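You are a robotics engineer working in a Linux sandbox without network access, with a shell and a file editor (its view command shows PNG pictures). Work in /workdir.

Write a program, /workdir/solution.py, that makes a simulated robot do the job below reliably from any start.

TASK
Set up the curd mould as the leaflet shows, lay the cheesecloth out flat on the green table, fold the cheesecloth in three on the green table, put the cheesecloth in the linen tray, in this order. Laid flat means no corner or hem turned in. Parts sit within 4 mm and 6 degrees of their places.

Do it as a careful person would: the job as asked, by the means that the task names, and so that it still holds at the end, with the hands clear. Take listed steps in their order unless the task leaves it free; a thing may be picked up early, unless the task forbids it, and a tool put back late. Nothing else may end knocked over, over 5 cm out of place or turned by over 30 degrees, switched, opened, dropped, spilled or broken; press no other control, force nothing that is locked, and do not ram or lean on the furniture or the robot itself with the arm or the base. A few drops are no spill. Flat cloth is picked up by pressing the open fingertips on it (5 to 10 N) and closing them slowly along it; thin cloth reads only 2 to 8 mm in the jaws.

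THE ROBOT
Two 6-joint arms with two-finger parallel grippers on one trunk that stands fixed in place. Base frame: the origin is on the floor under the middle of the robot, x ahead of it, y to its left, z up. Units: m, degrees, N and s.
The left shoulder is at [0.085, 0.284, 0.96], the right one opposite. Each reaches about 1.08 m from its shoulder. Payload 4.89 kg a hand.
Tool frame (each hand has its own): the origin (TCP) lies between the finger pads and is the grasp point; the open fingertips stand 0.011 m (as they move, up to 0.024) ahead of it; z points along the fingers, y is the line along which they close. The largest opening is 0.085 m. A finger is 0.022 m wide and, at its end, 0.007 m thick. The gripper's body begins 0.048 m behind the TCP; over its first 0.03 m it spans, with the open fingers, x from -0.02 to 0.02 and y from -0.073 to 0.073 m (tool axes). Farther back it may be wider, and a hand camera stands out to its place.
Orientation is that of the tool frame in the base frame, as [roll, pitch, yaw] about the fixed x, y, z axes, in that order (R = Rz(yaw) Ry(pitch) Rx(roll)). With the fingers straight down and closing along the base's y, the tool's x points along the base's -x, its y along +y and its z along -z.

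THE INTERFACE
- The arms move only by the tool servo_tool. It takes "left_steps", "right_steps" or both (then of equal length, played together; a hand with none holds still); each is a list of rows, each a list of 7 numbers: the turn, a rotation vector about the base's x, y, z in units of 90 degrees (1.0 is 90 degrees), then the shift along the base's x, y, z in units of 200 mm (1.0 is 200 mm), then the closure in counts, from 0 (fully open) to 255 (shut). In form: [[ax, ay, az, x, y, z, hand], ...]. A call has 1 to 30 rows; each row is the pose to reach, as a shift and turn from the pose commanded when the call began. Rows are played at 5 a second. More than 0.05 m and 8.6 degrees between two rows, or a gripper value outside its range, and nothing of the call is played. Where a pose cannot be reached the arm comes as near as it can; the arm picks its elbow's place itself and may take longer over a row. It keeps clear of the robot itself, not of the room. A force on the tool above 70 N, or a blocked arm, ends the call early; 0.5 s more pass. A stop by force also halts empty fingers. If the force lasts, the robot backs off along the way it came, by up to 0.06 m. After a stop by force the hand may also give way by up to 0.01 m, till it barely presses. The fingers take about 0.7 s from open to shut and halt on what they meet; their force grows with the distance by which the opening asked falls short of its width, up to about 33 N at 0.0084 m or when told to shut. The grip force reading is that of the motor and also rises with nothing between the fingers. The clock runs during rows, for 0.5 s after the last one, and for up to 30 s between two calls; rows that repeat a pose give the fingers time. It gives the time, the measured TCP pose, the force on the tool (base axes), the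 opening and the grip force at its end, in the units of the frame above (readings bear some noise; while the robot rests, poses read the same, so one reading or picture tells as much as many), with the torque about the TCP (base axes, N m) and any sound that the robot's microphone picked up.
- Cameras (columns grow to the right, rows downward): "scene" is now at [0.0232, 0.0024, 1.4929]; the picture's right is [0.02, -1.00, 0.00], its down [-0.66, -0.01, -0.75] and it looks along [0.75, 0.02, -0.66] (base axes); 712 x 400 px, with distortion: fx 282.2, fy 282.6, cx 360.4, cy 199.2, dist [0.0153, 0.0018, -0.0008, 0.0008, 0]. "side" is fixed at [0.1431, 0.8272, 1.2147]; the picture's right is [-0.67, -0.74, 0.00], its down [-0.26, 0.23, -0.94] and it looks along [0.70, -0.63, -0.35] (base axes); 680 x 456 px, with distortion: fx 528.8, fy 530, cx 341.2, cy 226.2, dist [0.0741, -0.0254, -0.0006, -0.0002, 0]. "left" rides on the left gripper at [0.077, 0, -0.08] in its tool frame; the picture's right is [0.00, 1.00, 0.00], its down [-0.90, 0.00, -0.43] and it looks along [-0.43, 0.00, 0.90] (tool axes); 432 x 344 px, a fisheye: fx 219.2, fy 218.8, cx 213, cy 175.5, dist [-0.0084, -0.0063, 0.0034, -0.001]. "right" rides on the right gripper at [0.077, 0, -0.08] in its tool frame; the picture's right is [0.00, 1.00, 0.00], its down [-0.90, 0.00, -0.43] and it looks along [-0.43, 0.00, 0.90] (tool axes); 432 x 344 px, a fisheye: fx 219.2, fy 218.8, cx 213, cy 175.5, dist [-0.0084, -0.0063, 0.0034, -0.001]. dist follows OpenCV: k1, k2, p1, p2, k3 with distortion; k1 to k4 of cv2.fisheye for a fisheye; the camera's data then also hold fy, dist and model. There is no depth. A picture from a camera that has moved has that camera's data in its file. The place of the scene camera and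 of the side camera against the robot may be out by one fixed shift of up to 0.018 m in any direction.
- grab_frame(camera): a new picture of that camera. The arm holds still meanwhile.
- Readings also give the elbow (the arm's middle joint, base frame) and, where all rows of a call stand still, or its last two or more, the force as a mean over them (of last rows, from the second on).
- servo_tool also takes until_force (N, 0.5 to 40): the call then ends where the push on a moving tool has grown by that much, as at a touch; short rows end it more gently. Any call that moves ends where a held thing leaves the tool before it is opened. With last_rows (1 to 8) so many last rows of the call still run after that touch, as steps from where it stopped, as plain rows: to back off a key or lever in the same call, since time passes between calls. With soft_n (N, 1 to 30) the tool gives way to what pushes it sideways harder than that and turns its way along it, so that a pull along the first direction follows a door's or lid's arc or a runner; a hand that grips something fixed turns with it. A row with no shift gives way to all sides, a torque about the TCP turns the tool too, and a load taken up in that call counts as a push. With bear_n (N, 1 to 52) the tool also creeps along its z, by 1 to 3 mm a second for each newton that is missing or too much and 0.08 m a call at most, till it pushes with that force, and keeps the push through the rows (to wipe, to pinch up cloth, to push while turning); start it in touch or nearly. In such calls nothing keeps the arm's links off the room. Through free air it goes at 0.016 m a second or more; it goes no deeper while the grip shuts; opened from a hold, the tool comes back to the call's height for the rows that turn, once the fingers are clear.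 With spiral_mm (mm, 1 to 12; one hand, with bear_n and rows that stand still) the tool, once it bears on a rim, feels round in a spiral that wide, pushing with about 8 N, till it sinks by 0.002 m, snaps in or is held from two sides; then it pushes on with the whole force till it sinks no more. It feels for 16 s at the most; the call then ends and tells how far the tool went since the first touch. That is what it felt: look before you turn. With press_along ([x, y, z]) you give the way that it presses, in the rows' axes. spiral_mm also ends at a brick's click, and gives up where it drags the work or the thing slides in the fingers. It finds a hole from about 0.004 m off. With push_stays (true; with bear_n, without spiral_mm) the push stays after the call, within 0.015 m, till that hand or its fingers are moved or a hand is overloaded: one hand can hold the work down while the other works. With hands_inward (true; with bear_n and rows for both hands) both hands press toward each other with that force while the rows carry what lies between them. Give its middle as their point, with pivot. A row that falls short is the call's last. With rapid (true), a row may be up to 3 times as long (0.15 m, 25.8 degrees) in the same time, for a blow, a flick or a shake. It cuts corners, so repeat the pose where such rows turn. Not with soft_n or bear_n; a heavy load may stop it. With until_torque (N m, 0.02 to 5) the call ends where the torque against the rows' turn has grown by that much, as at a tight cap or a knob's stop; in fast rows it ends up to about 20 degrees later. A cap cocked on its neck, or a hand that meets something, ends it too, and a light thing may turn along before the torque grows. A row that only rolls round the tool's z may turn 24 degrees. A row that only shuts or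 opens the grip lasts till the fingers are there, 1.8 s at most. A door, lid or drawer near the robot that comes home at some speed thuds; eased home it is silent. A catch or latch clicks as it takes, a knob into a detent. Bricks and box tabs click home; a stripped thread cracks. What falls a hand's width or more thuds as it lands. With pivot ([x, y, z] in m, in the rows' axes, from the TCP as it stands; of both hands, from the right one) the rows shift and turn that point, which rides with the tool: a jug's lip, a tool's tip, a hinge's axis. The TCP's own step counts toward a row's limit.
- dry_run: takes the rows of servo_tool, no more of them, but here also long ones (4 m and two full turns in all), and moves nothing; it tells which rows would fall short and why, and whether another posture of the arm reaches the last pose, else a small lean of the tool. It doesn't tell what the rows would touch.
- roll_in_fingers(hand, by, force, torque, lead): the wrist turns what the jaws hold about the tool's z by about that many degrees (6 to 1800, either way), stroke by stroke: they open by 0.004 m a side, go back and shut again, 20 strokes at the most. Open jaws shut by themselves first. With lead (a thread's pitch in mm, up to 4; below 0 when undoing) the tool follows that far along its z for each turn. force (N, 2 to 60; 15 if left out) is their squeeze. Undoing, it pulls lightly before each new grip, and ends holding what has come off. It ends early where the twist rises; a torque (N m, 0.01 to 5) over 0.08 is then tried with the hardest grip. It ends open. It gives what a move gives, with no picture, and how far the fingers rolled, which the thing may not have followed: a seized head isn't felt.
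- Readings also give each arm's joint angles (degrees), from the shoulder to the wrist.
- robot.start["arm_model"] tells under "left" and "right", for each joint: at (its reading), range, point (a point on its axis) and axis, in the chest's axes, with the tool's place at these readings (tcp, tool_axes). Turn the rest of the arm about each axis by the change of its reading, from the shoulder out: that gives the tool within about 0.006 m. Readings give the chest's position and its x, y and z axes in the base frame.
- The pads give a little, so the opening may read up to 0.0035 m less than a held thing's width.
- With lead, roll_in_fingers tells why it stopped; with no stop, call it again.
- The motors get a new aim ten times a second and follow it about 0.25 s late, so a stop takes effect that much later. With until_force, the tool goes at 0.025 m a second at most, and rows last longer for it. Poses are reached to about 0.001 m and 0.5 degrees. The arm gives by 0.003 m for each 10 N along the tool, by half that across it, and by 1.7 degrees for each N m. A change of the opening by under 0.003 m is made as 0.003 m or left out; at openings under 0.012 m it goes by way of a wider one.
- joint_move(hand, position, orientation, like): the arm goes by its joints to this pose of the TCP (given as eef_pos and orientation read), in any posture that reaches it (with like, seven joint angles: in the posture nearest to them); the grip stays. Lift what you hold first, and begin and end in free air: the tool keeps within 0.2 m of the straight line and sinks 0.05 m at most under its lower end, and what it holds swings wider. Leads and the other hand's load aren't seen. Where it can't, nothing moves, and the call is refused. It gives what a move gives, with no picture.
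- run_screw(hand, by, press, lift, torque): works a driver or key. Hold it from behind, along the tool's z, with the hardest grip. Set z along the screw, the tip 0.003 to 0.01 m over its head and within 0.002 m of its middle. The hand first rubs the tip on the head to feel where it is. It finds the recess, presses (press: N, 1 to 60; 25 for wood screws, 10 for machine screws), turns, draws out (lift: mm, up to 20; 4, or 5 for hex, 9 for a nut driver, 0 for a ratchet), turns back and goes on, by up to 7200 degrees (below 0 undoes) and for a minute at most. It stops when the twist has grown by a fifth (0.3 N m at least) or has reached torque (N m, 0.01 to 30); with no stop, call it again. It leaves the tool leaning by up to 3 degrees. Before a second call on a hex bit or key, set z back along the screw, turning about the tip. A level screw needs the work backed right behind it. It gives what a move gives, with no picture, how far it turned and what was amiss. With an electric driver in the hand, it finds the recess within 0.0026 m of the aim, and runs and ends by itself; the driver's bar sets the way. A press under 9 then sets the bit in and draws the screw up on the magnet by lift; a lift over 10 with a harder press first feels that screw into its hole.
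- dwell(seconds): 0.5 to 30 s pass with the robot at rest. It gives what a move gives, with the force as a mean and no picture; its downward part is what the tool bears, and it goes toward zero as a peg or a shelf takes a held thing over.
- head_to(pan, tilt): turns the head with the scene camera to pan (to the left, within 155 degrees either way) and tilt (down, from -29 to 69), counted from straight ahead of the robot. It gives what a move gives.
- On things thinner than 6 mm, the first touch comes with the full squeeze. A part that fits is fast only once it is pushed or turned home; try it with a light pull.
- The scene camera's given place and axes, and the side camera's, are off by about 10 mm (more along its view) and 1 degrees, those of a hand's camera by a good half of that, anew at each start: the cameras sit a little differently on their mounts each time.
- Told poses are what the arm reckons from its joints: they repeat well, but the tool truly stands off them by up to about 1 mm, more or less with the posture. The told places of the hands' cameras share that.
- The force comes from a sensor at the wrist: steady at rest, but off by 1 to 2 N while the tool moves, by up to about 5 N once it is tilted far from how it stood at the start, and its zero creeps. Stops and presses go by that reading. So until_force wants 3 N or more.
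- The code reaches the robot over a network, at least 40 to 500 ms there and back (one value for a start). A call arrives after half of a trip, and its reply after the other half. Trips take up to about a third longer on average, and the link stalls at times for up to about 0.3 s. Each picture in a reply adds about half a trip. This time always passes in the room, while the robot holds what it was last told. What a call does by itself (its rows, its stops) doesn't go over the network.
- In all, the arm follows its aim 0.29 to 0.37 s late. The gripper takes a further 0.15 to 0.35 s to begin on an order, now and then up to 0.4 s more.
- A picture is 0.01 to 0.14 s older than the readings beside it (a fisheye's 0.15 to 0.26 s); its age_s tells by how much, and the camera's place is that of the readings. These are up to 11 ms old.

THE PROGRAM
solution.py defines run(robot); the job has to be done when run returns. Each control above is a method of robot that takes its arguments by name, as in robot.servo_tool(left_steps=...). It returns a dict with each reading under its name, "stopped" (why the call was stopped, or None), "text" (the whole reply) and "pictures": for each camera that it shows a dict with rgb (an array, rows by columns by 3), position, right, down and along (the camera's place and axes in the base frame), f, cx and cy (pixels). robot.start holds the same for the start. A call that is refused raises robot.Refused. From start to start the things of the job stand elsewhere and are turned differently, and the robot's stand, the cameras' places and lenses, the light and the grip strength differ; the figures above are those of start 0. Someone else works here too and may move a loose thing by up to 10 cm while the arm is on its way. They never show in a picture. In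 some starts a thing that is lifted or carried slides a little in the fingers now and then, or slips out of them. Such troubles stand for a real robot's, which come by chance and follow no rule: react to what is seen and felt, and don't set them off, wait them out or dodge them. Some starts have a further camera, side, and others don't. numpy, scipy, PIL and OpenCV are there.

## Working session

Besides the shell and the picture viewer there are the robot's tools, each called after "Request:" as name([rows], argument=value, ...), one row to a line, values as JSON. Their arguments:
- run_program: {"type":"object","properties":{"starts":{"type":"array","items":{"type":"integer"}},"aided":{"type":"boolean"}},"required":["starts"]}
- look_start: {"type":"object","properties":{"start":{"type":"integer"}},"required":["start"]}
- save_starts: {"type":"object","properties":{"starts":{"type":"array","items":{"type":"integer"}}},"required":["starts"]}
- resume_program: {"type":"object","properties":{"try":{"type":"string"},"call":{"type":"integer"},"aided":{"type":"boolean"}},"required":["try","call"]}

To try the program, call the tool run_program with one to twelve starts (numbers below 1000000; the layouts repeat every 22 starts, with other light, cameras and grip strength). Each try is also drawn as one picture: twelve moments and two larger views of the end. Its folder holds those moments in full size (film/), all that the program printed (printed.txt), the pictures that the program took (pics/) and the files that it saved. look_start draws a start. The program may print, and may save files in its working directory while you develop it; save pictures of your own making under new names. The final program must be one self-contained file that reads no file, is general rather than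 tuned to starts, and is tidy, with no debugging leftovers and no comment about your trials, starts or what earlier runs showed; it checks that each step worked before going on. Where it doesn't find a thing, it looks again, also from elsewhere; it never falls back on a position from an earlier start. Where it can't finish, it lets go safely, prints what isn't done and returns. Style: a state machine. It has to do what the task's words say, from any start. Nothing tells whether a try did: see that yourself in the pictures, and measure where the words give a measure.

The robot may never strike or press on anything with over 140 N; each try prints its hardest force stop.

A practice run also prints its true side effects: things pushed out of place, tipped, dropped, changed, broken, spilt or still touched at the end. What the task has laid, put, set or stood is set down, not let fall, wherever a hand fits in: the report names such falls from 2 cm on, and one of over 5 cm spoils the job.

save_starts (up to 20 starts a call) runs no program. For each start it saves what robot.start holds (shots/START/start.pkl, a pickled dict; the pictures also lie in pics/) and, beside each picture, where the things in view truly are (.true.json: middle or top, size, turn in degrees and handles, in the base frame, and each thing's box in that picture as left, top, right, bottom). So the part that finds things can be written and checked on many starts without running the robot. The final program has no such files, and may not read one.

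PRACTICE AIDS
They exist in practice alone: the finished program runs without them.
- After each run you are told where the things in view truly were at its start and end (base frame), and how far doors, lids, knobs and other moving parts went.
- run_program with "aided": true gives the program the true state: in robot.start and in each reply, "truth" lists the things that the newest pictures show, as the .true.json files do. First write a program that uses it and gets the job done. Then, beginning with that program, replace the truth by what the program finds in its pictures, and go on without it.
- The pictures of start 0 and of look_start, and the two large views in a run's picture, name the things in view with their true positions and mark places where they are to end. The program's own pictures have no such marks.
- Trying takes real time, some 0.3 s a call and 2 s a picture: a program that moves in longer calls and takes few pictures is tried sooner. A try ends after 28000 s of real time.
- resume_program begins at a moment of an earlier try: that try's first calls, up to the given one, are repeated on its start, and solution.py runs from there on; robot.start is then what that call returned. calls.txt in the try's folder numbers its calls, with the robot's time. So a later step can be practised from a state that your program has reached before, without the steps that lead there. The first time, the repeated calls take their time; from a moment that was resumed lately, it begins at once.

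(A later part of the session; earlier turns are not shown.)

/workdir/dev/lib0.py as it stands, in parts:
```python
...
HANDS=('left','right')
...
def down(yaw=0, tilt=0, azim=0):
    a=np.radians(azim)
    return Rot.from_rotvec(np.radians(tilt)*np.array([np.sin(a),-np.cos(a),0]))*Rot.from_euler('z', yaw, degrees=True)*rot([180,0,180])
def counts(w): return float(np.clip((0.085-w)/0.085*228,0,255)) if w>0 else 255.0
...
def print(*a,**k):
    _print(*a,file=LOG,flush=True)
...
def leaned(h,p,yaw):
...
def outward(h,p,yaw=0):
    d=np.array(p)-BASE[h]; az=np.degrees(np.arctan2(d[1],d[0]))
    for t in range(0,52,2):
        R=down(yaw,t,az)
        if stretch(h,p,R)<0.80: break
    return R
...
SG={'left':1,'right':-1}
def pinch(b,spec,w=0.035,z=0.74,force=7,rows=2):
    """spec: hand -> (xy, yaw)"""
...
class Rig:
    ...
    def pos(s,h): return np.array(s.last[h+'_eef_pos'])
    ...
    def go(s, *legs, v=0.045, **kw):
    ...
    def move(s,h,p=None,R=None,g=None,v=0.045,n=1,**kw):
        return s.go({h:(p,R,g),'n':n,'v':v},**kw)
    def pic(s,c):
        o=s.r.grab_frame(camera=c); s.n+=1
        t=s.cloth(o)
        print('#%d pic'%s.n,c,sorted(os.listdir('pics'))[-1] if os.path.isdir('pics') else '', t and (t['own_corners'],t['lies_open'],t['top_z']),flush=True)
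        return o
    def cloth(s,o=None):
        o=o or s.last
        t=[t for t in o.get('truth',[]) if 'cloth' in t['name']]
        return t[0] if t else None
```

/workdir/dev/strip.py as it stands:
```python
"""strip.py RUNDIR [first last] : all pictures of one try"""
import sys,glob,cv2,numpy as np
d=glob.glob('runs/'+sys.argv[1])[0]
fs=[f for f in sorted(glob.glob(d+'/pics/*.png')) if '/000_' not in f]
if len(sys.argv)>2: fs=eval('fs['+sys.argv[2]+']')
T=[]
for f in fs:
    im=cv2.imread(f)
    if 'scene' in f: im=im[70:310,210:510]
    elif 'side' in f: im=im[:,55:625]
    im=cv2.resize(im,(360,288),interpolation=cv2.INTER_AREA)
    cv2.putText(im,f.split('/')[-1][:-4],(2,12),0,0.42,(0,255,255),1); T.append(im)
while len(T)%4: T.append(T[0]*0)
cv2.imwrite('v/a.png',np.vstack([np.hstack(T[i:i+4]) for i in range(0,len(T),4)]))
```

View /workdir/v/a.png

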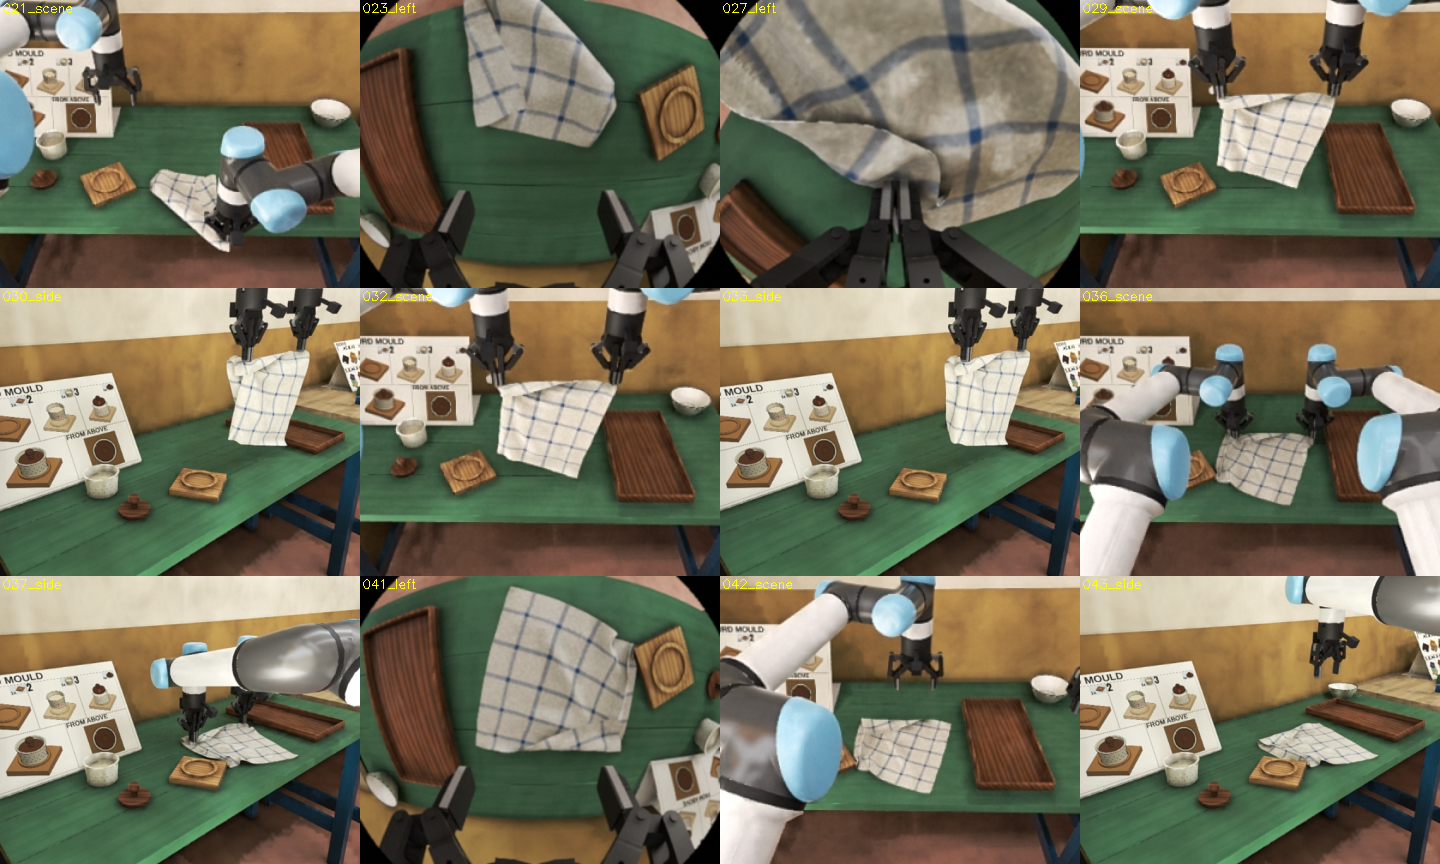

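```bash
cd /workdir; tail -2 runs/005_start0/calls.txt; cat > dev/e5.py <<'EOF'
def cyaw(d,ref=0):
    y=np.degrees(np.arctan2(d[1],d[0]))-90
    return (y-ref+90)%180-90+ref
def run(robot):
    b=Rig(robot); b.pic('scene')
    oc=np.array(b.cloth()['own_corners']); yc=-0.025; cen=np.array(b.cloth()['centre'])
    spec={}
    for h,k in(('left',0),('right',1)):
        d=cen[:2]-oc[k,:2]; d/=np.linalg.norm(d)
        spec[h]=(oc[k,:2]+0.008*d,cyaw(d))
    b.go({h:([*spec[h][0],0.88],leaned(h,[*spec[h][0],0.88],spec[h][1])) for h in HANDS})
    pinch(b,spec)
    b.pic('left');b.pic('right')
    b.go({h:(b.pos(h)+[0,0,0.05],) for h in HANDS},{'left':([0.7,yc+0.13,1.1],down(45)),'right':([0.7,yc-0.13,1.1],down(-45))})
    b.go({'left':([0.7,yc+0.17,1.1],),'right':([0.7,yc-0.17,1.1],),'v':0.004},until_force=3)
    b.pic('scene');b.pic('side')
    s=(b.pos('left')[1]-b.pos('right')[1])/2-0.002
    def both(x,z,**k):
        return {**{h:([x,yc+SG[h]*s,z],outward(h,[x,yc+SG[h]*s,z],45*SG[h])) for h in HANDS},**k}
    b.go(both(0.90,1.10),{**both(0.90,1.10),'n':2},both(0.88,1.04),both(0.66,0.80),both(0.61,0.772,v=0.02))
    b.pic('scene');b.pic('side')
    b.go({h:(None,None,counts(0.03)) for h in HANDS},{h:(b.pos(h)+[0,0,0.06],) for h in HANDS})
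    b.go({'right':([0.6,-0.4,1.05],down(),0),'left':([0.79,yc,0.98],down(),0)})
    b.pic('left');b.pic('scene');b.pic('side')
EOF
cat dev/lib0.py dev/e5.py > solution.py
```

```text
35 55.0 s grab_frame
36 55.3 s grab_frame
```

Request:
resume_program(try="005_start0", call=36, aided=true)

```text
start 0: the program ran to its end; ended at 88 s after 18 calls; force stops 0; side effects: none; picture: runs/006_start0/film.png
truly, at the start (base frame, m): draining board middle [0.731, 0.243, 0.753], turned 31.0 degrees; white curd mould middle [0.887, 0.454, 0.769], turned -78.0 degrees; wooden follower middle [0.749, 0.444, 0.762], turned -129.0 degrees; cheesecloth middle [0.844, 0.016, 0.759], its own corners [[0.807, -0.012, 0.741], [0.858, -0.083, 0.742], [0.817, 0.095, 0.758], [0.823, 0.095, 0.741]], 19% lying open; green table top [0.875, 0.05, 0.74], turned -90.0 degrees; cheese tray top [0.825, -0.3, 0.746], turned -90.0 degrees; linen tray middle [0.825, -0.3, 0.755], turned -90.0 degrees; leaflet middle [1.064, 0.48, 0.873], turned -90.0 degrees
truly, at the end (base frame, m): draining board middle [0.731, 0.243, 0.753], turned 31.0 degrees; white curd mould middle [0.887, 0.454, 0.769], turned -78.0 degrees; wooden follower middle [0.749, 0.444, 0.762], turned -129.0 degrees; cheesecloth middle [0.791, -0.166, 0.767], its own corners [[0.833, -0.246, 0.747], [0.613, -0.177, 0.742], [0.892, -0.18, 0.775], [0.872, -0.057, 0.741]], 32% lying open; green table top [0.875, 0.05, 0.74], turned -90.0 degrees; cheese tray top [0.817, -0.299, 0.746], turned -90.0 degrees; linen tray middle [0.817, -0.299, 0.755], turned -90.0 degrees
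```

```bash
cd /workdir; cut -c1-230 runs/006*/log.txt; python3 dev/strip.py '006*' 1:
```

```text
#1 pic scene 048_scene.png ([[0.609, -0.061, 0.747], [0.909, -0.146, 0.744], [0.845, 0.142, 0.756], [0.702, 0.152, 0.763]], 0.77, 0.765)
#2 play t=59.4 real=151 left [0.6159, -0.0589, 0.8798] F[-0.2, 0.2, 0.5] w0.0848 gf0 right [0.9052, -0.1389, 0.8801] F[-0.2, 0.0, 0.2] w0.0853 gf0 
#3 play t=61.0 real=155 left [0.6157, -0.0577, 0.7661] F[-0.4, -0.6, 0.6] w0.0405 gf0 right [0.9051, -0.1388, 0.766] F[-0.1, 0.2, 0.4] w0.0408 gf0 
#4 play t=68.1 real=186 left [0.6174, -0.0577, 0.7653] F[3.1, -1.6, 7.0] w0.0013 gf2 right [0.904, -0.1375, 0.7652] F[-3.3, 1.5, 6.3] w0.0020 gf4 
#5 pic left 054_left.png ([[0.616, -0.06, 0.74], [0.902, -0.138, 0.75], [0.839, 0.129, 0.748], [0.702, 0.152, 0.763]], 0.78, 0.765)
#6 pic right 055_right.png ([[0.616, -0.06, 0.74], [0.902, -0.138, 0.75], [0.839, 0.129, 0.748], [0.702, 0.152, 0.763]], 0.78, 0.765)
#7 play t=73.0 real=208 left [0.6981, 0.105, 1.0964] F[-0.4, -0.6, 0.0] w0.0008 gf0 right [0.7008, -0.1569, 1.097] F[-0.1, 0.2, -0.3] w0.0015 gf3 
#8 play t=76.0 real=216 left [0.7004, 0.1455, 1.0997] F[-0.6, -0.7, 0.1] w0.0008 gf0 right [0.7006, -0.1943, 1.0999] F[0.1, 0.1, -0.3] w0.0015 gf3 
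#9 pic scene 059_scene.png ([[0.635, -0.237, 0.802], [0.698, -0.192, 1.085], [0.76, -0.26, 0.786], [0.818, -0.062, 0.741]], 0.22, 1.085)
#10 pic side 060_side.png ([[0.637, -0.236, 0.802], [0.698, -0.192, 1.084], [0.761, -0.259, 0.786], [0.818, -0.062, 0.741]], 0.22, 1.084)
#11 play t=81.2 real=245 left [0.6097, 0.1432, 0.7729] F[0.4, -0.3, 1.0] w0.0008 gf0 right [0.6181, -0.1921, 0.7937] F[14.6, -0.4, 44.3] w0.0032 gf7 
#12 pic scene 063_scene.png ([[0.838, -0.245, 0.746], [0.617, -0.19, 0.777], [0.891, -0.176, 0.775], [0.872, -0.057, 0.741]], 0.33, 0.813)
#13 pic side 064_side.png ([[0.837, -0.245, 0.746], [0.617, -0.19, 0.777], [0.891, -0.176, 0.775], [0.872, -0.057, 0.741]], 0.33, 0.813)
#14 play t=84.6 real=262 left [0.6097, 0.1431, 0.8321] F[-0.2, -0.3, 0.0] w0.0355 gf0 right [0.6092, -0.1929, 0.8318] F[0.0, 0.1, 0.0] w0.0355 gf0 
#15 play t=86.7 real=265 left [0.7899, -0.0261, 0.9811] F[-0.6, -0.4, 0.7] w0.0848 gf0 right [0.5998, -0.4002, 1.0506] F[-0.2, 0.2, 0.5] w0.0848 gf0 
#16 pic left 068_left.png ([[0.833, -0.246, 0.747], [0.613, -0.177, 0.742], [0.892, -0.18, 0.775], [0.872, -0.057, 0.741]], 0.32, 0.809)
#17 pic scene 069_scene.png ([[0.833, -0.246, 0.747], [0.613, -0.177, 0.742], [0.892, -0.18, 0.775], [0.872, -0.057, 0.741]], 0.32, 0.809)
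#18 pic side 070_side.png ([[0.833, -0.246, 0.747], [0.613, -0.177, 0.742], [0.892, -0.18, 0.775], [0.872, -0.057, 0.741]], 0.32, 0.809)
```

View /workdir/v/a.png

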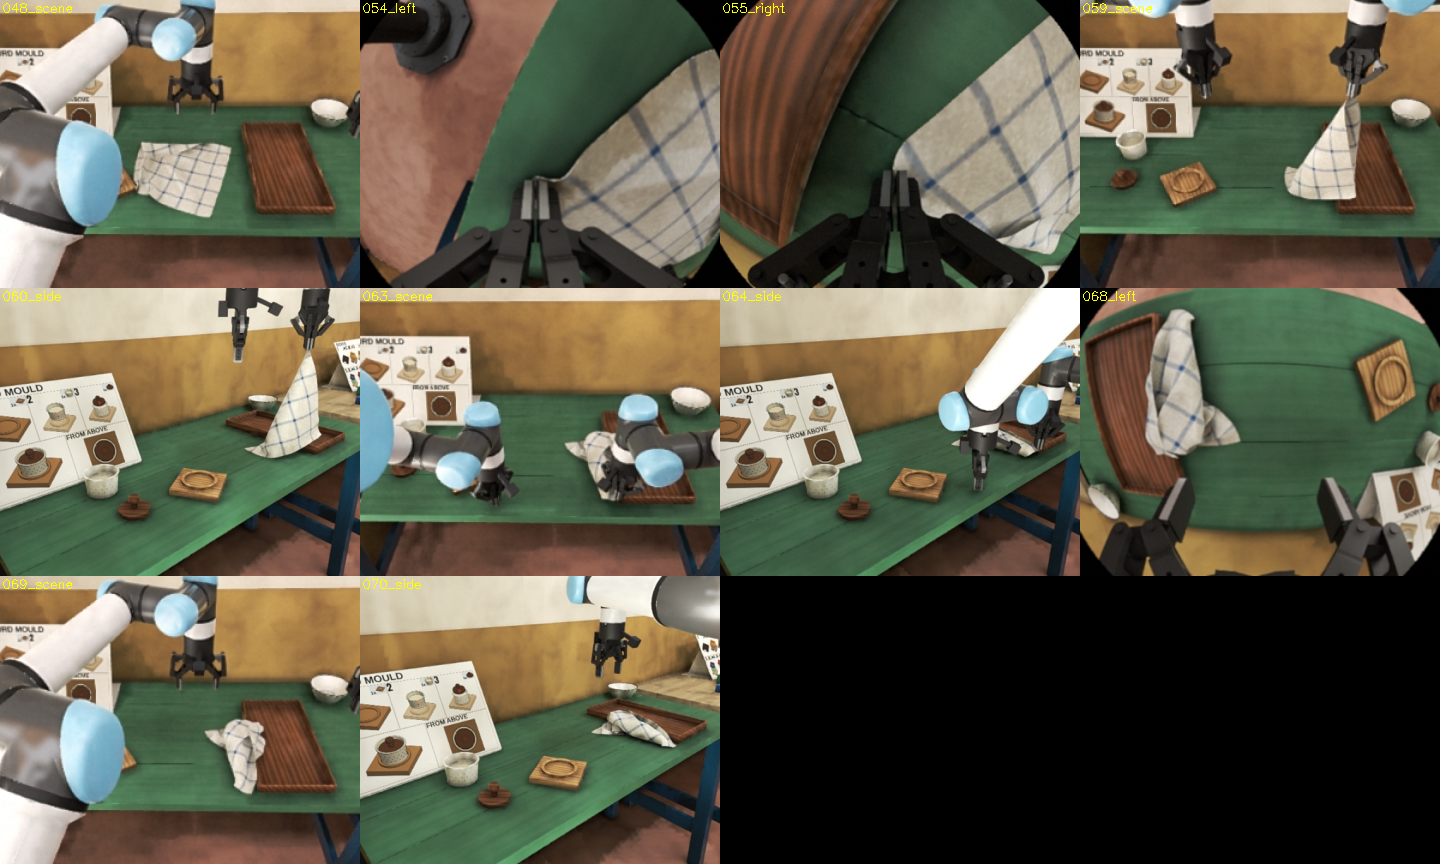

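```bash
cd /workdir; cat > dev/e6.py <<'EOF'
def run(robot):
    b=Rig(robot)
    start=int(os.getcwd().split('start')[-1]); var=start//22
    c=b.cloth(); oc=np.array(c['own_corners']); cen=np.array(c['centre'])
    k=oc[1]; d=cen[:2]-k[:2]; d/=np.linalg.norm(d); h='right'
    def attempt(xy,var):
        p=np.r_[xy,0.763]
        b.go({h:(p+[0,0,0.1],down(),counts(0.035))},{h:(p+[0,0,0.03],)},{h:(p+[0,0,0.003],),'v':0.02})
        print('variant',var)
        if var==0: b.go({h:(),'n':3},{h:(None,None,255.),'n':2},bear_n=7)
        if var==1: b.go({h:(),'n':3},bear_n=7); b.go({h:(None,None,255.),'n':6},bear_n=7)
        if var==2: b.go({h:(),'n':3},bear_n=7); b.go({h:(None,None,255.),'n':1},bear_n=7)
        if var in(3,4,5): b.move(h,p-[0,0,0.01],v=0.003,until_force=5); 
        if var==3: b.go({h:(None,None,255.),'n':1})
        if var==4: b.go({h:(b.pos(h)+[0,0,0.001],None,255.),'n':6},{h:(),'n':2})
        if var==5: b.go({h:(b.pos(h)+[0,0,0.001],None,215.),'n':1},{h:(b.pos(h)+[0,0,0.003],),'n':1},{h:(None,None,255.),'n':1})
        b.go({h:(None,None,255.),'n':2})
        b.go({h:(b.pos(h)+[0,0,0.01],None,255.),'n':2})
        b.go({h:(None,None,254.),'n':1},{h:(None,None,255.),'n':2})
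        b.go({h:(b.pos(h)+[0,0,0.06],None,255.),'n':2})
    attempt([0.66,cen[1]-0.05],var)
    attempt(k[:2]+d*0.008,var)
    b.pic(h)
    b.go({h:(None,None,225.),'n':1},{h:(None,None,255.),'n':1})
    b.pic(h)
EOF
cat dev/lib0.py dev/e6.py > solution.py
```

```text
(no output)
```

Request:
run_program(starts=[5,27,49,71,93,115], aided=true)

```text
start 5: the program ran to its end; ended at 24 s after 15 calls; force stops 0; side effects: none; picture: runs/007_start5/film.png
truly, at the start (base frame, m): draining board middle [0.855, 0.275, 0.753], turned -90.0 degrees; white curd mould middle [0.823, 0.419, 0.769], turned 2.0 degrees; wooden follower middle [0.686, 0.178, 0.762], turned 131.0 degrees; cheesecloth middle [0.798, 0.008, 0.762], its own corners [[0.741, 0.0, 0.746], [0.82, -0.087, 0.741], [0.773, 0.079, 0.784], [0.753, 0.078, 0.741]], 22% lying open; green table top [0.875, 0.0, 0.74], turned -90.0 degrees; cheese tray top [0.825, -0.35, 0.746], turned -90.0 degrees
truly, at the end (base frame, m): draining board middle [0.855, 0.275, 0.753], turned -90.0 degrees; white curd mould middle [0.823, 0.419, 0.769], turned 2.0 degrees; wooden follower middle [0.686, 0.178, 0.762], turned 131.0 degrees; cheesecloth middle [0.802, 0.01, 0.76], its own corners [[0.743, -0.002, 0.751], [0.82, -0.094, 0.741], [0.798, 0.111, 0.751], [0.753, 0.078, 0.741]], 24% lying open; green table top [0.875, 0.0, 0.74], turned -90.0 degrees; cheese tray top [0.825, -0.35, 0.746], turned -90.0 degrees; linen tray middle [0.825, -0.35, 0.755], turned -90.0 degrees

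start 27: the program ran to its end; ended at 27 s after 17 calls; force stops 0; side effects: none; picture: runs/007_start27/film.png
truly, at the start (base frame, m): draining board middle [0.855, 0.275, 0.753], turned -90.0 degrees; white curd mould middle [0.823, 0.419, 0.769], turned 2.0 degrees; wooden follower middle [0.686, 0.178, 0.762], turned 131.0 degrees; cheesecloth middle [0.798, 0.008, 0.762], its own corners [[0.741, 0.0, 0.746], [0.82, -0.087, 0.741], [0.773, 0.079, 0.784], [0.753, 0.078, 0.741]], 22% lying open; cheese tray top [0.825, -0.35, 0.746], turned -90.0 degrees; linen tray middle [0.825, -0.35, 0.755], turned -90.0 degrees
truly, at the end (base frame, m): draining board middle [0.855, 0.275, 0.753], turned -90.0 degrees; white curd mould middle [0.823, 0.419, 0.769], turned 2.0 degrees; wooden follower middle [0.686, 0.178, 0.762], turned 131.0 degrees; cheesecloth middle [0.797, 0.005, 0.759], its own corners [[0.741, -0.001, 0.746], [0.761, -0.13, 0.741], [0.8, 0.109, 0.753], [0.753, 0.078, 0.741]], 26% lying open; cheese tray top [0.825, -0.35, 0.746], turned -90.0 degrees; linen tray middle [0.825, -0.35, 0.755], turned -90.0 degrees

start 49: the program ran to its end; ended at 24 s after 17 calls; force stops 0; side effects: none; picture: runs/007_start49/film.png
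truly, at the start (base frame, m): draining board middle [0.855, 0.275, 0.753], turned -90.0 degrees; white curd mould middle [0.823, 0.419, 0.769], turned 2.0 degrees; wooden follower middle [0.686, 0.178, 0.762], turned 131.0 degrees; cheesecloth middle [0.798, 0.008, 0.762], its own corners [[0.741, 0.0, 0.746], [0.82, -0.087, 0.741], [0.773, 0.079, 0.784], [0.753, 0.078, 0.741]], 22% lying open; green table top [0.875, 0.0, 0.74], turned -90.0 degrees; cheese tray top [0.825, -0.35, 0.746], turned -90.0 degrees; linen tray middle [0.825, -0.35, 0.755], turned -90.0 degrees
truly, at the end (base frame, m): draining board middle [0.855, 0.275, 0.753], turned -90.0 degrees; white curd mould middle [0.823, 0.419, 0.769], turned 2.0 degrees; wooden follower middle [0.686, 0.178, 0.762], turned 131.0 degrees; cheesecloth middle [0.802, 0.009, 0.76], its own corners [[0.743, -0.001, 0.75], [0.816, -0.094, 0.741], [0.799, 0.109, 0.752], [0.753, 0.078, 0.741]], 24% lying open; green table top [0.875, 0.0, 0.74], turned -90.0 degrees; cheese tray top [0.825, -0.35, 0.746], turned -90.0 degrees; linen tray middle [0.825, -0.35, 0.755], turned -90.0 degrees

start 71: the program ran to its end; ended at 28 s after 17 calls; force stops 0; side effects: none; picture: runs/007_start71/film.png
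truly, at the start (base frame, m): draining board middle [0.855, 0.275, 0.753], turned -90.0 degrees; white curd mould middle [0.823, 0.419, 0.769], turned 2.0 degrees; wooden follower middle [0.686, 0.178, 0.762], turned 131.0 degrees; cheesecloth middle [0.798, 0.008, 0.762], its own corners [[0.741, 0.0, 0.746], [0.82, -0.087, 0.741], [0.773, 0.079, 0.784], [0.753, 0.078, 0.741]], 22% lying open; green table top [0.875, 0.0, 0.74], turned -90.0 degrees; cheese tray top [0.825, -0.35, 0.746], turned -90.0 degrees; linen tray middle [0.825, -0.35, 0.755], turned -90.0 degrees
truly, at the end (base frame, m): draining board middle [0.855, 0.275, 0.753], turned -90.0 degrees; white curd mould middle [0.823, 0.419, 0.769], turned 2.0 degrees; wooden follower middle [0.686, 0.178, 0.762], turned 131.0 degrees; cheesecloth middle [0.802, 0.01, 0.76], its own corners [[0.744, 0.0, 0.753], [0.818, -0.093, 0.741], [0.798, 0.11, 0.751], [0.753, 0.078, 0.741]], 24% lying open; green table top [0.875, 0.0, 0.74], turned -90.0 degrees; cheese tray top [0.825, -0.35, 0.746], turned -90.0 degrees; linen tray middle [0.825, -0.35, 0.755], turned -90.0 degrees

start 93: the program ran to its end; ended at 28 s after 17 calls; force stops 0; side effects: none; picture: runs/007_start93/film.png
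truly, at the start (base frame, m): draining board middle [0.855, 0.275, 0.753], turned -90.0 degrees; white curd mould middle [0.823, 0.419, 0.769], turned 2.0 degrees; wooden follower middle [0.686, 0.178, 0.762], turned 131.0 degrees; cheesecloth middle [0.798, 0.008, 0.762], its own corners [[0.741, 0.0, 0.746], [0.82, -0.087, 0.741], [0.773, 0.079, 0.784], [0.753, 0.078, 0.741]], 22% lying open; green table top [0.875, 0.0, 0.74], turned -90.0 degrees; cheese tray top [0.825, -0.35, 0.746], turned -90.0 degrees; linen tray middle [0.825, -0.35, 0.755], turned -90.0 degrees
truly, at the end (base frame, m): draining board middle [0.855, 0.275, 0.753], turned -90.0 degrees; white curd mould middle [0.823, 0.419, 0.769], turned 2.0 degrees; wooden follower middle [0.686, 0.178, 0.762], turned 131.0 degrees; cheesecloth middle [0.799, 0.008, 0.76], its own corners [[0.741, -0.001, 0.746], [0.818, -0.096, 0.741], [0.799, 0.109, 0.752], [0.753, 0.078, 0.741]], 24% lying open; green table top [0.875, 0.0, 0.74], turned -90.0 degrees; cheese tray top [0.825, -0.35, 0.746], turned -90.0 degrees; linen tray middle [0.825, -0.35, 0.755], turned -90.0 degrees

start 115: the program ran to its end; ended at 23 s after 17 calls; force stops 0; side effects: none; picture: runs/007_start115/film.png
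truly, at the start (base frame, m): draining board middle [0.855, 0.275, 0.753], turned -90.0 degrees; white curd mould middle [0.823, 0.419, 0.769], turned 2.0 degrees; wooden follower middle [0.686, 0.178, 0.762], turned 131.0 degrees; cheesecloth middle [0.798, 0.008, 0.762], its own corners [[0.741, 0.0, 0.746], [0.82, -0.087, 0.741], [0.773, 0.079, 0.784], [0.753, 0.078, 0.741]], 22% lying open; green table top [0.875, 0.0, 0.74], turned -90.0 degrees; cheese tray top [0.825, -0.35, 0.746], turned -90.0 degrees; linen tray middle [0.825, -0.35, 0.755], turned -90.0 degrees
truly, at the end (base frame, m): draining board middle [0.855, 0.275, 0.753], turned -90.0 degrees; white curd mould middle [0.823, 0.419, 0.769], turned 2.0 degrees; wooden follower middle [0.686, 0.178, 0.762], turned 131.0 degrees; cheesecloth middle [0.8, 0.008, 0.76], its own corners [[0.741, -0.001, 0.747], [0.821, -0.09, 0.741], [0.8, 0.108, 0.752], [0.753, 0.078, 0.741]], 23% lying open; green table top [0.875, 0.0, 0.74], turned -90.0 degrees; cheese tray top [0.825, -0.35, 0.746], turned -90.0 degrees; linen tray middle [0.825, -0.35, 0.755], turned -90.0 degrees
```

```bash
cd /workdir; for s in 5 27 49 71 93 115; do echo == $s; grep -v pic runs/007_start$s/log.txt | sed -E 's/ real=[0-9]+//; s/play //; s/right \[[-0-9.]+, [-0-9.]+, /z/; s/F\[[-0-9.]+, [-0-9.]+, /F/; s/stopped.*/STOP/; s/\]//g' | tr '\n' '|' ; echo; done
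```

```text
== 5
#1 t=2.8 z0.766 F0.1 w0.0400 gf0 |variant 0|#2 t=5.4 z0.7637 F6.6 w0.0000 gf16 |#3 t=6.6 z0.7637 F7.1 w0.0000 gf16 |#4 t=7.7 z0.7714 F-0.3 w0.0000 gf17 |#5 t=9.1 z0.7714 F-0.2 w0.0000 gf16 |#6 t=10.3 z0.8313 F0.2 w0.0000 gf17 |#7 t=12.7 z0.7661 F0.1 w0.0405 gf0 |variant 0|#8 t=16.3 z0.7652 F6.1 w0.0000 gf17 |#9 t=17.5 z0.7652 F6.5 w0.0000 gf17 |#10 t=18.7 z0.7706 F-0.6 w0.0000 gf17 STOP|#11 t=20.1 z0.7709 F-0.4 w0.0000 gf17 |#12 t=21.3 z0.8307 F-0.5 w0.0000 gf17 |#14 t=23.5 z0.8305 F-0.1 w0.0000 gf17 |
== 27
#1 t=3.0 z0.7661 F0.3 w0.0409 gf0 |variant 1|#2 t=4.4 z0.7621 F9.2 w0.0412 gf0 |#3 t=7.8 z0.7636 F5.9 w0.0000 gf19 |#4 t=9.0 z0.7636 F6.0 w0.0000 gf20 |#5 t=10.2 z0.7708 F-0.3 w0.0000 gf19 |#6 t=11.6 z0.7708 F-0.4 w0.0000 gf19 |#7 t=12.8 z0.831 F-0.6 w0.0000 gf19 |#8 t=15.2 z0.7659 F0.5 w0.0403 gf0 |variant 1|#9 t=16.6 z0.7628 F8.2 w0.0412 gf2 |#10 t=20.0 z0.7648 F7.1 w0.0016 gf32 |#11 t=21.2 z0.7648 F7.1 w0.0016 gf32 |#12 t=22.4 z0.7708 F-0.2 w0.0016 gf32 |#13 t=23.8 z0.7708 F-0.1 w0.0016 gf32 |#14 t=25.0 z0.8306 F0.2 w0.0016 gf32 |#16 t=27.1 z0.831 F0.2 w0.0000 gf27 |
== 49
#1 t=2.6 z0.7659 F0.4 w0.0407 gf0 |variant 2|#2 t=4.0 z0.7624 F8.8 w0.0410 gf1 |#3 t=6.1 z0.7641 F7.6 w0.0000 gf18 |#4 t=7.3 z0.7641 F7.6 w0.0000 gf18 |#5 t=8.4 z0.7705 F-0.3 w0.0000 gf18 STOP|#6 t=9.8 z0.7706 F-0.1 w0.0000 gf18 |#7 t=11.1 z0.83 F-0.5 w0.0000 gf18 |#8 t=13.5 z0.7665 F0.9 w0.0403 gf0 |variant 2|#9 t=14.9 z0.7633 F7.5 w0.0410 gf1 |#10 t=16.6 z0.7651 F6.8 w0.0000 gf13 |#11 t=17.8 z0.7651 F6.9 w0.0000 gf13 |#12 t=19.0 z0.7714 F-0.1 w0.0000 gf13 STOP|#13 t=20.4 z0.7715 F0.1 w0.0000 gf13 |#14 t=21.6 z0.8306 F-0.5 w0.0000 gf14 |#16 t=23.9 z0.8309 F-0.4 w0.0000 gf18 |
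== 71
#1 t=2.8 z0.7659 F0.3 w0.0408 gf0 |variant 3|#2 t=4.5 z0.7621 F0.9 w0.0408 gf0 STOP|#3 t=6.7 z0.7634 F3.7 w0.0000 gf21 |#4 t=8.1 z0.7634 F4.0 w0.0000 gf20 |#5 t=9.5 z0.7721 F-0.2 w0.0000 gf20 |#6 t=11.2 z0.7721 F-0.4 w0.0000 gf20 |#7 t=12.6 z0.8321 F-0.7 w0.0000 gf20 |#8 t=15.1 z0.7662 F-0.1 w0.0408 gf0 |variant 3|#9 t=16.6 z0.7634 F0.6 w0.0408 gf0 STOP|#10 t=18.5 z0.7648 F3.0 w0.0000 gf16 |#11 t=19.9 z0.7648 F3.1 w0.0000 gf17 |#12 t=21.2 z0.7732 F-0.5 w0.0000 gf17 STOP|#13 t=22.7 z0.7731 F-0.5 w0.0000 gf17 |#14 t=24.1 z0.8333 F-0.4 w0.0000 gf16 |#16 t=26.9 z0.8332 F-0.1 w0.0000 gf21 |
== 93
#1 t=2.4 z0.7664 F0.5 w0.0405 gf0 |variant 4|#2 t=3.9 z0.7628 F1.6 w0.0405 gf1 STOP|#3 t=7.8 z0.7643 F2.4 w0.0000 gf21 |#4 t=9.0 z0.7643 F2.6 w0.0000 gf20 |#5 t=10.2 z0.7737 F-0.3 w0.0000 gf21 |#6 t=11.6 z0.7735 F-0.4 w0.0000 gf21 |#7 t=12.8 z0.833 F-0.5 w0.0000 gf20 |#8 t=15.2 z0.7661 F0.6 w0.0401 gf0 |variant 4|#9 t=16.7 z0.7642 F1.0 w0.0401 gf0 STOP|#10 t=20.5 z0.7655 F2.4 w0.0000 gf17 |#11 t=21.7 z0.7655 F2.2 w0.0000 gf16 |#12 t=22.9 z0.7749 F0.4 w0.0000 gf16 |#13 t=24.3 z0.7748 F-0.2 w0.0000 gf17 |#14 t=25.4 z0.8347 F0.3 w0.0000 gf18 |#16 t=27.7 z0.8347 F0.3 w0.0000 gf23 |
== 115
#1 t=2.7 z0.7661 F0.0 w0.0400 gf0 |variant 5|#2 t=4.0 z0.7626 F0.4 w0.0400 gf0 STOP|#3 t=5.6 z0.7655 F-0.4 w0.0000 gf17 |#4 t=6.8 z0.7655 F-0.5 w0.0000 gf18 |#5 t=7.9 z0.7758 F-0.3 w0.0000 gf18 |#6 t=9.3 z0.7756 F-0.4 w0.0000 gf17 |#7 t=10.4 z0.8354 F-0.2 w0.0000 gf17 |#8 t=12.8 z0.7663 F0.6 w0.0409 gf0 |variant 5|#9 t=14.1 z0.764 F0.9 w0.0409 gf0 STOP|#10 t=15.6 z0.7668 F-0.1 w0.0000 gf15 |#11 t=16.8 z0.7668 F-0.2 w0.0000 gf16 |#12 t=17.9 z0.7769 F0.5 w0.0000 gf16 |#13 t=19.3 z0.7767 F0.3 w0.0000 gf16 |#14 t=20.4 z0.8373 F-0.3 w0.0000 gf16 |#16 t=22.6 z0.8372 F-0.2 w0.0000 gf17 |
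```

```bash
cd /workdir; cat > dev/cam.py <<'EOF'
import json,cv2,numpy as np
def load(f):
    d=json.load(open(f[:-4]+'.json')); d={k:(np.array(v) if isinstance(v,list) else v) for k,v in d.items()}
    d['rgb']=cv2.imread(f)[:,:,::-1].copy(); return d
def project(c,P):
    q=(np.asarray(P,float)-c['position'])@np.array([c['right'],c['down'],c['along']]).T
    k=c['dist']
    if c['model']=='fisheye':
        r=np.hypot(q[...,0],q[...,1])+1e-12; t=np.arctan2(r,q[...,2]); t2=t*t
        s=t*(1+t2*(k[0]+t2*(k[1]+t2*(k[2]+t2*k[3]))))/r; x,y=q[...,0]*s,q[...,1]*s
    else:
        a,b=q[...,0]/q[...,2],q[...,1]/q[...,2]; r2=a*a+b*b; s=1+r2*(k[0]+r2*(k[1]+r2*k[4]))
        x=a*s+2*k[2]*a*b+k[3]*(r2+2*a*a); y=b*s+k[2]*(r2+2*b*b)+2*k[3]*a*b
    return np.stack([c['cx']+c['f']*x,c['cy']+c['fy']*y],-1)
def ortho(c,x0,x1,y0,y1,z=0.741,res=0.001):
    X,Y=np.meshgrid(np.arange(x1,x0,-res),np.arange(y1,y0,-res),indexing='ij')
    uv=project(c,np.stack([X,Y,np.full_like(X,z)],-1)).astype(np.float32)
    return cv2.remap(c['rgb'],uv[...,0],uv[...,1],cv2.INTER_CUBIC)
EOF
python3 -c "
import sys;sys.path.insert(0,'dev')
from cam import *
a=ortho(load('runs/005_start0/pics/041_left.png'),0.56,0.96,-0.2,0.2,res=0.0006)
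b=ortho(load('runs/004_start5/pics/017_left.png'),0.58,0.98,-0.25,0.15,res=0.0006)
cv2.imwrite('v/a.png',np.hstack([a,b])[:,:,::-1])"
```

```text
(no output)
```

View /workdir/v/a.png

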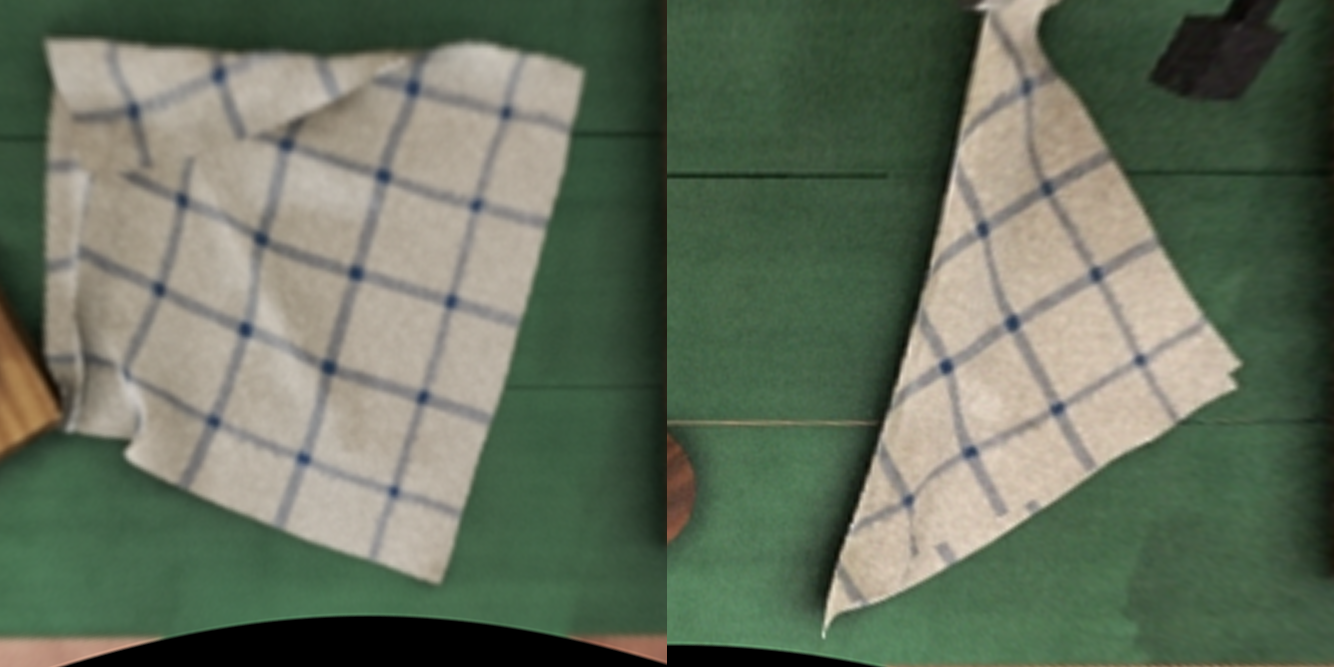

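```bash
cd /workdir; cat > dev/e7.py <<'EOF'
def run(robot):
    b=Rig(robot)
    def T(n):
        for o in [b.last]+seen[::-1]:
            for t in o.get('truth',[]):
                if t['name']==n: return t
    seen=[robot.start]
    def pic(c):
        o=b.pic(c); seen.append(o); print([(t['name'],t.get('centre'),t.get('tilt'),t.get('foot_top_z')) for t in o['truth'] if t['name'] in('white curd mould','wooden follower','draining board')])
    ty=T('cheese tray')['top'][1]+0.35
    b.go({'left':([0.6,0.45,1.1],down()),'right':([0.6,-0.45,1.1],down())}); pic('scene')
    for dx,dy,z,yaw,tilt in [(0.74,0.0,0.97,0,0),(0.70,-0.03,0.93,70,0),(0.70,0.03,0.93,-70,0),(0.72,0,0.90,0,20)]:
        b.go({'left':([dx,ty+0.33+dy,z],down(yaw,tilt)),'right':([dx,ty-0.15+dy,z],down(yaw,tilt))}); pic('left'); pic('right')
    b.go({'left':([0.7,ty+0.33,0.97],down()),'right':([0.6,-0.45,1.1],down())})
    m=np.array(T('white curd mould')['centre']); b.move('left',[m[0],m[1],0.89],down()); pic('left')
    m=np.array(T('white curd mould')['centre']); side=np.array([0,0.043,0])
    b.go({'left':(np.r_[m[:2],0.85]+side,None,counts(0.028))},{'left':(np.r_[m[:2],0.805]+side,),'v':0.015})
    pic('left')
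    b.go({'left':(None,None,255.)}); pic('left')
    b.move('left',np.r_[m[:2],0.87]+side,v=0.02); pic('left'); pic('side')
    d=np.array(T('draining board')['centre'])
    b.move('left',np.r_[d[:2],0.87]+side); pic('left')
    d=np.array(T('draining board')['centre']); m=np.array(T('white curd mould')['centre']); off=b.pos('left')-m; off[2]=0
    b.move('left',np.r_[d[:2],0.84]+off)
    b.move('left',np.r_[d[:2],0.81]+off,v=0.004,until_force=4); pic('left')
    b.go({'left':(None,None,counts(0.028))},{'left':(b.pos('left')+[0,0,0.06],)})
    b.move('left',np.r_[d[:2]+[0.03,0],0.90],down(),0); pic('left')
    f=np.array(T('wooden follower')['centre']); b.move('left',[f[0],f[1],0.88]); pic('left')
    f=np.array(T('wooden follower')['centre'])
    b.go({'left':(np.r_[f[:2],0.83],None,counts(0.05))},{'left':(np.r_[f[:2],0.782],),'v':0.015})
    b.go({'left':(None,None,255.)}); pic('left')
    b.move('left',np.r_[f[:2],0.89],v=0.03); pic('left'); pic('side')
    m=np.array(T('white curd mould')['centre'])
    b.move('left',np.r_[m[:2],0.89]); pic('left')
    b.move('left',np.r_[m[:2],0.868])
    b.move('left',np.r_[m[:2],0.82],v=0.004,until_force=4); pic('left')
    b.go({'left':(None,None,counts(0.045))},{'left':(b.pos('left')+[0,0,0.06],)})
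    b.move('left',np.r_[m[:2]+[0.03,0],0.92],down(),0); pic('left'); pic('side')
EOF
cat dev/lib0.py dev/e7.py > solution.py
```

```text
(no output)
```

Request:
run_program(starts=[0,2,3,8,9,12], aided=true)

```text
start 0: the program ran to its end; ended at 62 s after 49 calls; force stops 0; side effects: none; picture: runs/008_start0/film.png
truly, at the start (base frame, m): draining board middle [0.731, 0.243, 0.753], turned 31.0 degrees; white curd mould middle [0.887, 0.454, 0.769], turned -78.0 degrees; wooden follower middle [0.749, 0.444, 0.762], turned -129.0 degrees; cheesecloth middle [0.844, 0.016, 0.759], its own corners [[0.807, -0.012, 0.741], [0.858, -0.083, 0.742], [0.817, 0.095, 0.758], [0.823, 0.095, 0.741]], 19% lying open; green table top [0.875, 0.05, 0.74], turned -90.0 degrees; cheese tray top [0.825, -0.3, 0.746], turned -90.0 degrees; linen tray middle [0.825, -0.3, 0.755], turned -90.0 degrees; leaflet middle [1.064, 0.48, 0.873], turned -90.0 degrees
truly, at the end (base frame, m): draining board middle [0.731, 0.243, 0.753], turned 31.0 degrees; white curd mould middle [0.852, 0.437, 0.769], turned -91.0 degrees; wooden follower middle [0.851, 0.437, 0.8], turned -129.0 degrees; cheesecloth middle [0.844, 0.016, 0.759], its own corners [[0.807, -0.012, 0.741], [0.858, -0.083, 0.742], [0.817, 0.095, 0.758], [0.823, 0.095, 0.741]], 19% lying open; green table top [0.875, 0.05, 0.74], turned -90.0 degrees; cheese tray top [0.825, -0.3, 0.746], turned -90.0 degrees; leaflet middle [1.064, 0.48, 0.873], turned -90.0 degrees; linen tray middle [0.825, -0.3, 0.755], turned -90.0 degrees

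start 2: the program ran to its end; ended at 74 s after 49 calls; force stops 0; side effects: none; picture: runs/008_start2/film.png
truly, at the start (base frame, m): draining board middle [0.836, 0.204, 0.753], turned 157.0 degrees; white curd mould middle [0.814, 0.483, 0.769], turned -85.0 degrees; wooden follower middle [0.728, 0.359, 0.762], turned 10.0 degrees; cheesecloth middle [0.866, -0.111, 0.763], its own corners [[0.818, -0.105, 0.741], [0.893, -0.189, 0.744], [0.837, -0.107, 0.785], [0.871, -0.017, 0.741]], 18% lying open; green table top [0.875, -0.05, 0.74], turned -90.0 degrees; cheese tray top [0.825, -0.4, 0.746], turned -90.0 degrees
truly, at the end (base frame, m): draining board middle [0.836, 0.204, 0.753], turned 157.0 degrees; white curd mould middle [0.856, 0.529, 0.769], turned -85.0 degrees; wooden follower middle [0.855, 0.529, 0.8], turned 10.0 degrees; cheesecloth middle [0.866, -0.111, 0.763], its own corners [[0.818, -0.105, 0.741], [0.893, -0.189, 0.744], [0.837, -0.107, 0.785], [0.871, -0.017, 0.741]], 18% lying open; green table top [0.875, -0.05, 0.74], turned -90.0 degrees; cheese tray top [0.825, -0.4, 0.746], turned -90.0 degrees; leaflet middle [1.064, 0.38, 0.873], turned -90.0 degrees; linen tray middle [0.825, -0.4, 0.755], turned -90.0 degrees

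start 3: the program ran to its end; ended at 47 s after 49 calls; force stops 0; side effects: none; picture: runs/008_start3/film.png
truly, at the start (base frame, m): draining board middle [0.822, 0.184, 0.753], turned 149.0 degrees; white curd mould middle [0.838, 0.501, 0.769], turned 128.0 degrees; wooden follower middle [0.851, 0.351, 0.762], turned 136.0 degrees; cheesecloth middle [0.88, -0.06, 0.767], its own corners [[0.822, -0.033, 0.746], [0.853, -0.125, 0.741], [0.807, -0.036, 0.767], [0.928, 0.02, 0.741]], 18% lying open; green table top [0.875, -0.05, 0.74], turned -90.0 degrees; cheese tray top [0.825, -0.4, 0.746], turned -90.0 degrees; leaflet middle [1.043, 0.362, 0.873], turned -89.0 degrees
truly, at the end (base frame, m): draining board middle [0.822, 0.184, 0.753], turned 149.0 degrees; white curd mould middle [0.822, 0.185, 0.787], turned 128.0 degrees; wooden follower middle [0.822, 0.185, 0.818], turned 136.0 degrees; cheesecloth middle [0.88, -0.06, 0.767], its own corners [[0.822, -0.033, 0.746], [0.853, -0.125, 0.741], [0.807, -0.036, 0.767], [0.928, 0.02, 0.741]], 18% lying open; green table top [0.875, -0.05, 0.74], turned -90.0 degrees; cheese tray top [0.825, -0.4, 0.746], turned -90.0 degrees; leaflet middle [1.043, 0.362, 0.873], turned -89.0 degrees; linen tray middle [0.825, -0.4, 0.755], turned -90.0 degrees

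start 8: the program ran to its end; ended at 59 s after 49 calls; force stops 0; side effects: none; picture: runs/008_start8/film.png
truly, at the start (base frame, m): draining board middle [0.773, 0.402, 0.753], turned 50.0 degrees; white curd mould middle [0.832, 0.68, 0.769], turned -151.0 degrees; wooden follower middle [0.691, 0.604, 0.762], turned -159.0 degrees; cheesecloth middle [0.807, 0.15, 0.766], its own corners [[0.764, 0.149, 0.75], [0.845, 0.08, 0.741], [0.748, 0.16, 0.762], [0.753, 0.228, 0.741]], 17% lying open; green table top [0.875, 0.2, 0.74], turned -90.0 degrees; cheese tray top [0.825, -0.15, 0.746], turned -90.0 degrees; linen tray middle [0.825, -0.15, 0.755], turned -90.0 degrees
truly, at the end (base frame, m): draining board middle [0.773, 0.402, 0.753], turned 50.0 degrees; white curd mould middle [0.808, 0.621, 0.769], turned -152.0 degrees; wooden follower middle [0.807, 0.621, 0.8], turned -159.0 degrees; cheesecloth middle [0.807, 0.15, 0.766], its own corners [[0.764, 0.149, 0.75], [0.845, 0.08, 0.741], [0.748, 0.16, 0.762], [0.753, 0.228, 0.741]], 17% lying open; green table top [0.875, 0.2, 0.74], turned -90.0 degrees; cheese tray top [0.825, -0.15, 0.746], turned -90.0 degrees; leaflet middle [1.064, 0.63, 0.873], turned -90.0 degrees

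start 9: the program ran to its end; ended at 51 s after 49 calls; force stops 0; side effects: none; picture: runs/008_start9/film.png
truly, at the start (base frame, m): draining board middle [0.734, 0.157, 0.753], turned 156.0 degrees; white curd mould middle [0.868, 0.35, 0.769], turned -110.0 degrees; wooden follower middle [0.68, 0.341, 0.762], turned 108.0 degrees; cheesecloth middle [0.815, -0.152, 0.762], its own corners [[0.777, -0.109, 0.741], [0.793, -0.23, 0.741], [0.79, -0.097, 0.766], [0.82, -0.076, 0.742]], 17% lying open; green table top [0.875, -0.1, 0.74], turned -90.0 degrees; cheese tray top [0.825, -0.45, 0.746], turned -90.0 degrees; linen tray middle [0.825, -0.45, 0.755], turned -90.0 degrees
truly, at the end (base frame, m): draining board middle [0.734, 0.157, 0.753], turned 156.0 degrees; white curd mould middle [0.734, 0.158, 0.787], turned -113.0 degrees; wooden follower middle [0.733, 0.159, 0.818], turned 108.0 degrees; cheesecloth middle [0.815, -0.152, 0.762], its own corners [[0.777, -0.109, 0.741], [0.793, -0.23, 0.741], [0.79, -0.097, 0.766], [0.82, -0.076, 0.742]], 17% lying open; green table top [0.875, -0.1, 0.74], turned -90.0 degrees; cheese tray top [0.825, -0.45, 0.746], turned -90.0 degrees; leaflet middle [1.045, 0.301, 0.873], turned -91.0 degrees; linen tray middle [0.825, -0.45, 0.755], turned -90.0 degrees

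start 12: the program ran to its end; ended at 59 s after 49 calls; force stops 0; side effects: none; picture: runs/008_start12/film.png
truly, at the start (base frame, m): draining board middle [0.868, 0.191, 0.753], turned 169.0 degrees; white curd mould middle [0.681, 0.229, 0.769], turned -74.0 degrees; wooden follower middle [0.771, 0.368, 0.762], turned -155.0 degrees; cheesecloth middle [0.822, -0.112, 0.758], its own corners [[0.761, -0.142, 0.741], [0.81, -0.218, 0.741], [0.831, -0.026, 0.761], [0.809, -0.027, 0.741]], 22% lying open; green table top [0.875, -0.1, 0.74], turned -90.0 degrees; cheese tray top [0.825, -0.45, 0.746], turned -90.0 degrees
truly, at the end (base frame, m): draining board middle [0.868, 0.191, 0.753], turned 169.0 degrees; white curd mould middle [0.868, 0.191, 0.787], turned -74.0 degrees; wooden follower middle [0.868, 0.192, 0.818], turned -155.0 degrees; cheesecloth middle [0.822, -0.112, 0.758], its own corners [[0.761, -0.142, 0.741], [0.81, -0.218, 0.741], [0.831, -0.026, 0.761], [0.809, -0.027, 0.741]], 22% lying open; green table top [0.875, -0.1, 0.74], turned -90.0 degrees; cheese tray top [0.825, -0.45, 0.746], turned -90.0 degrees; leaflet middle [1.064, 0.33, 0.873], turned -90.0 degrees; linen tray middle [0.825, -0.45, 0.755], turned -90.0 degrees
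```

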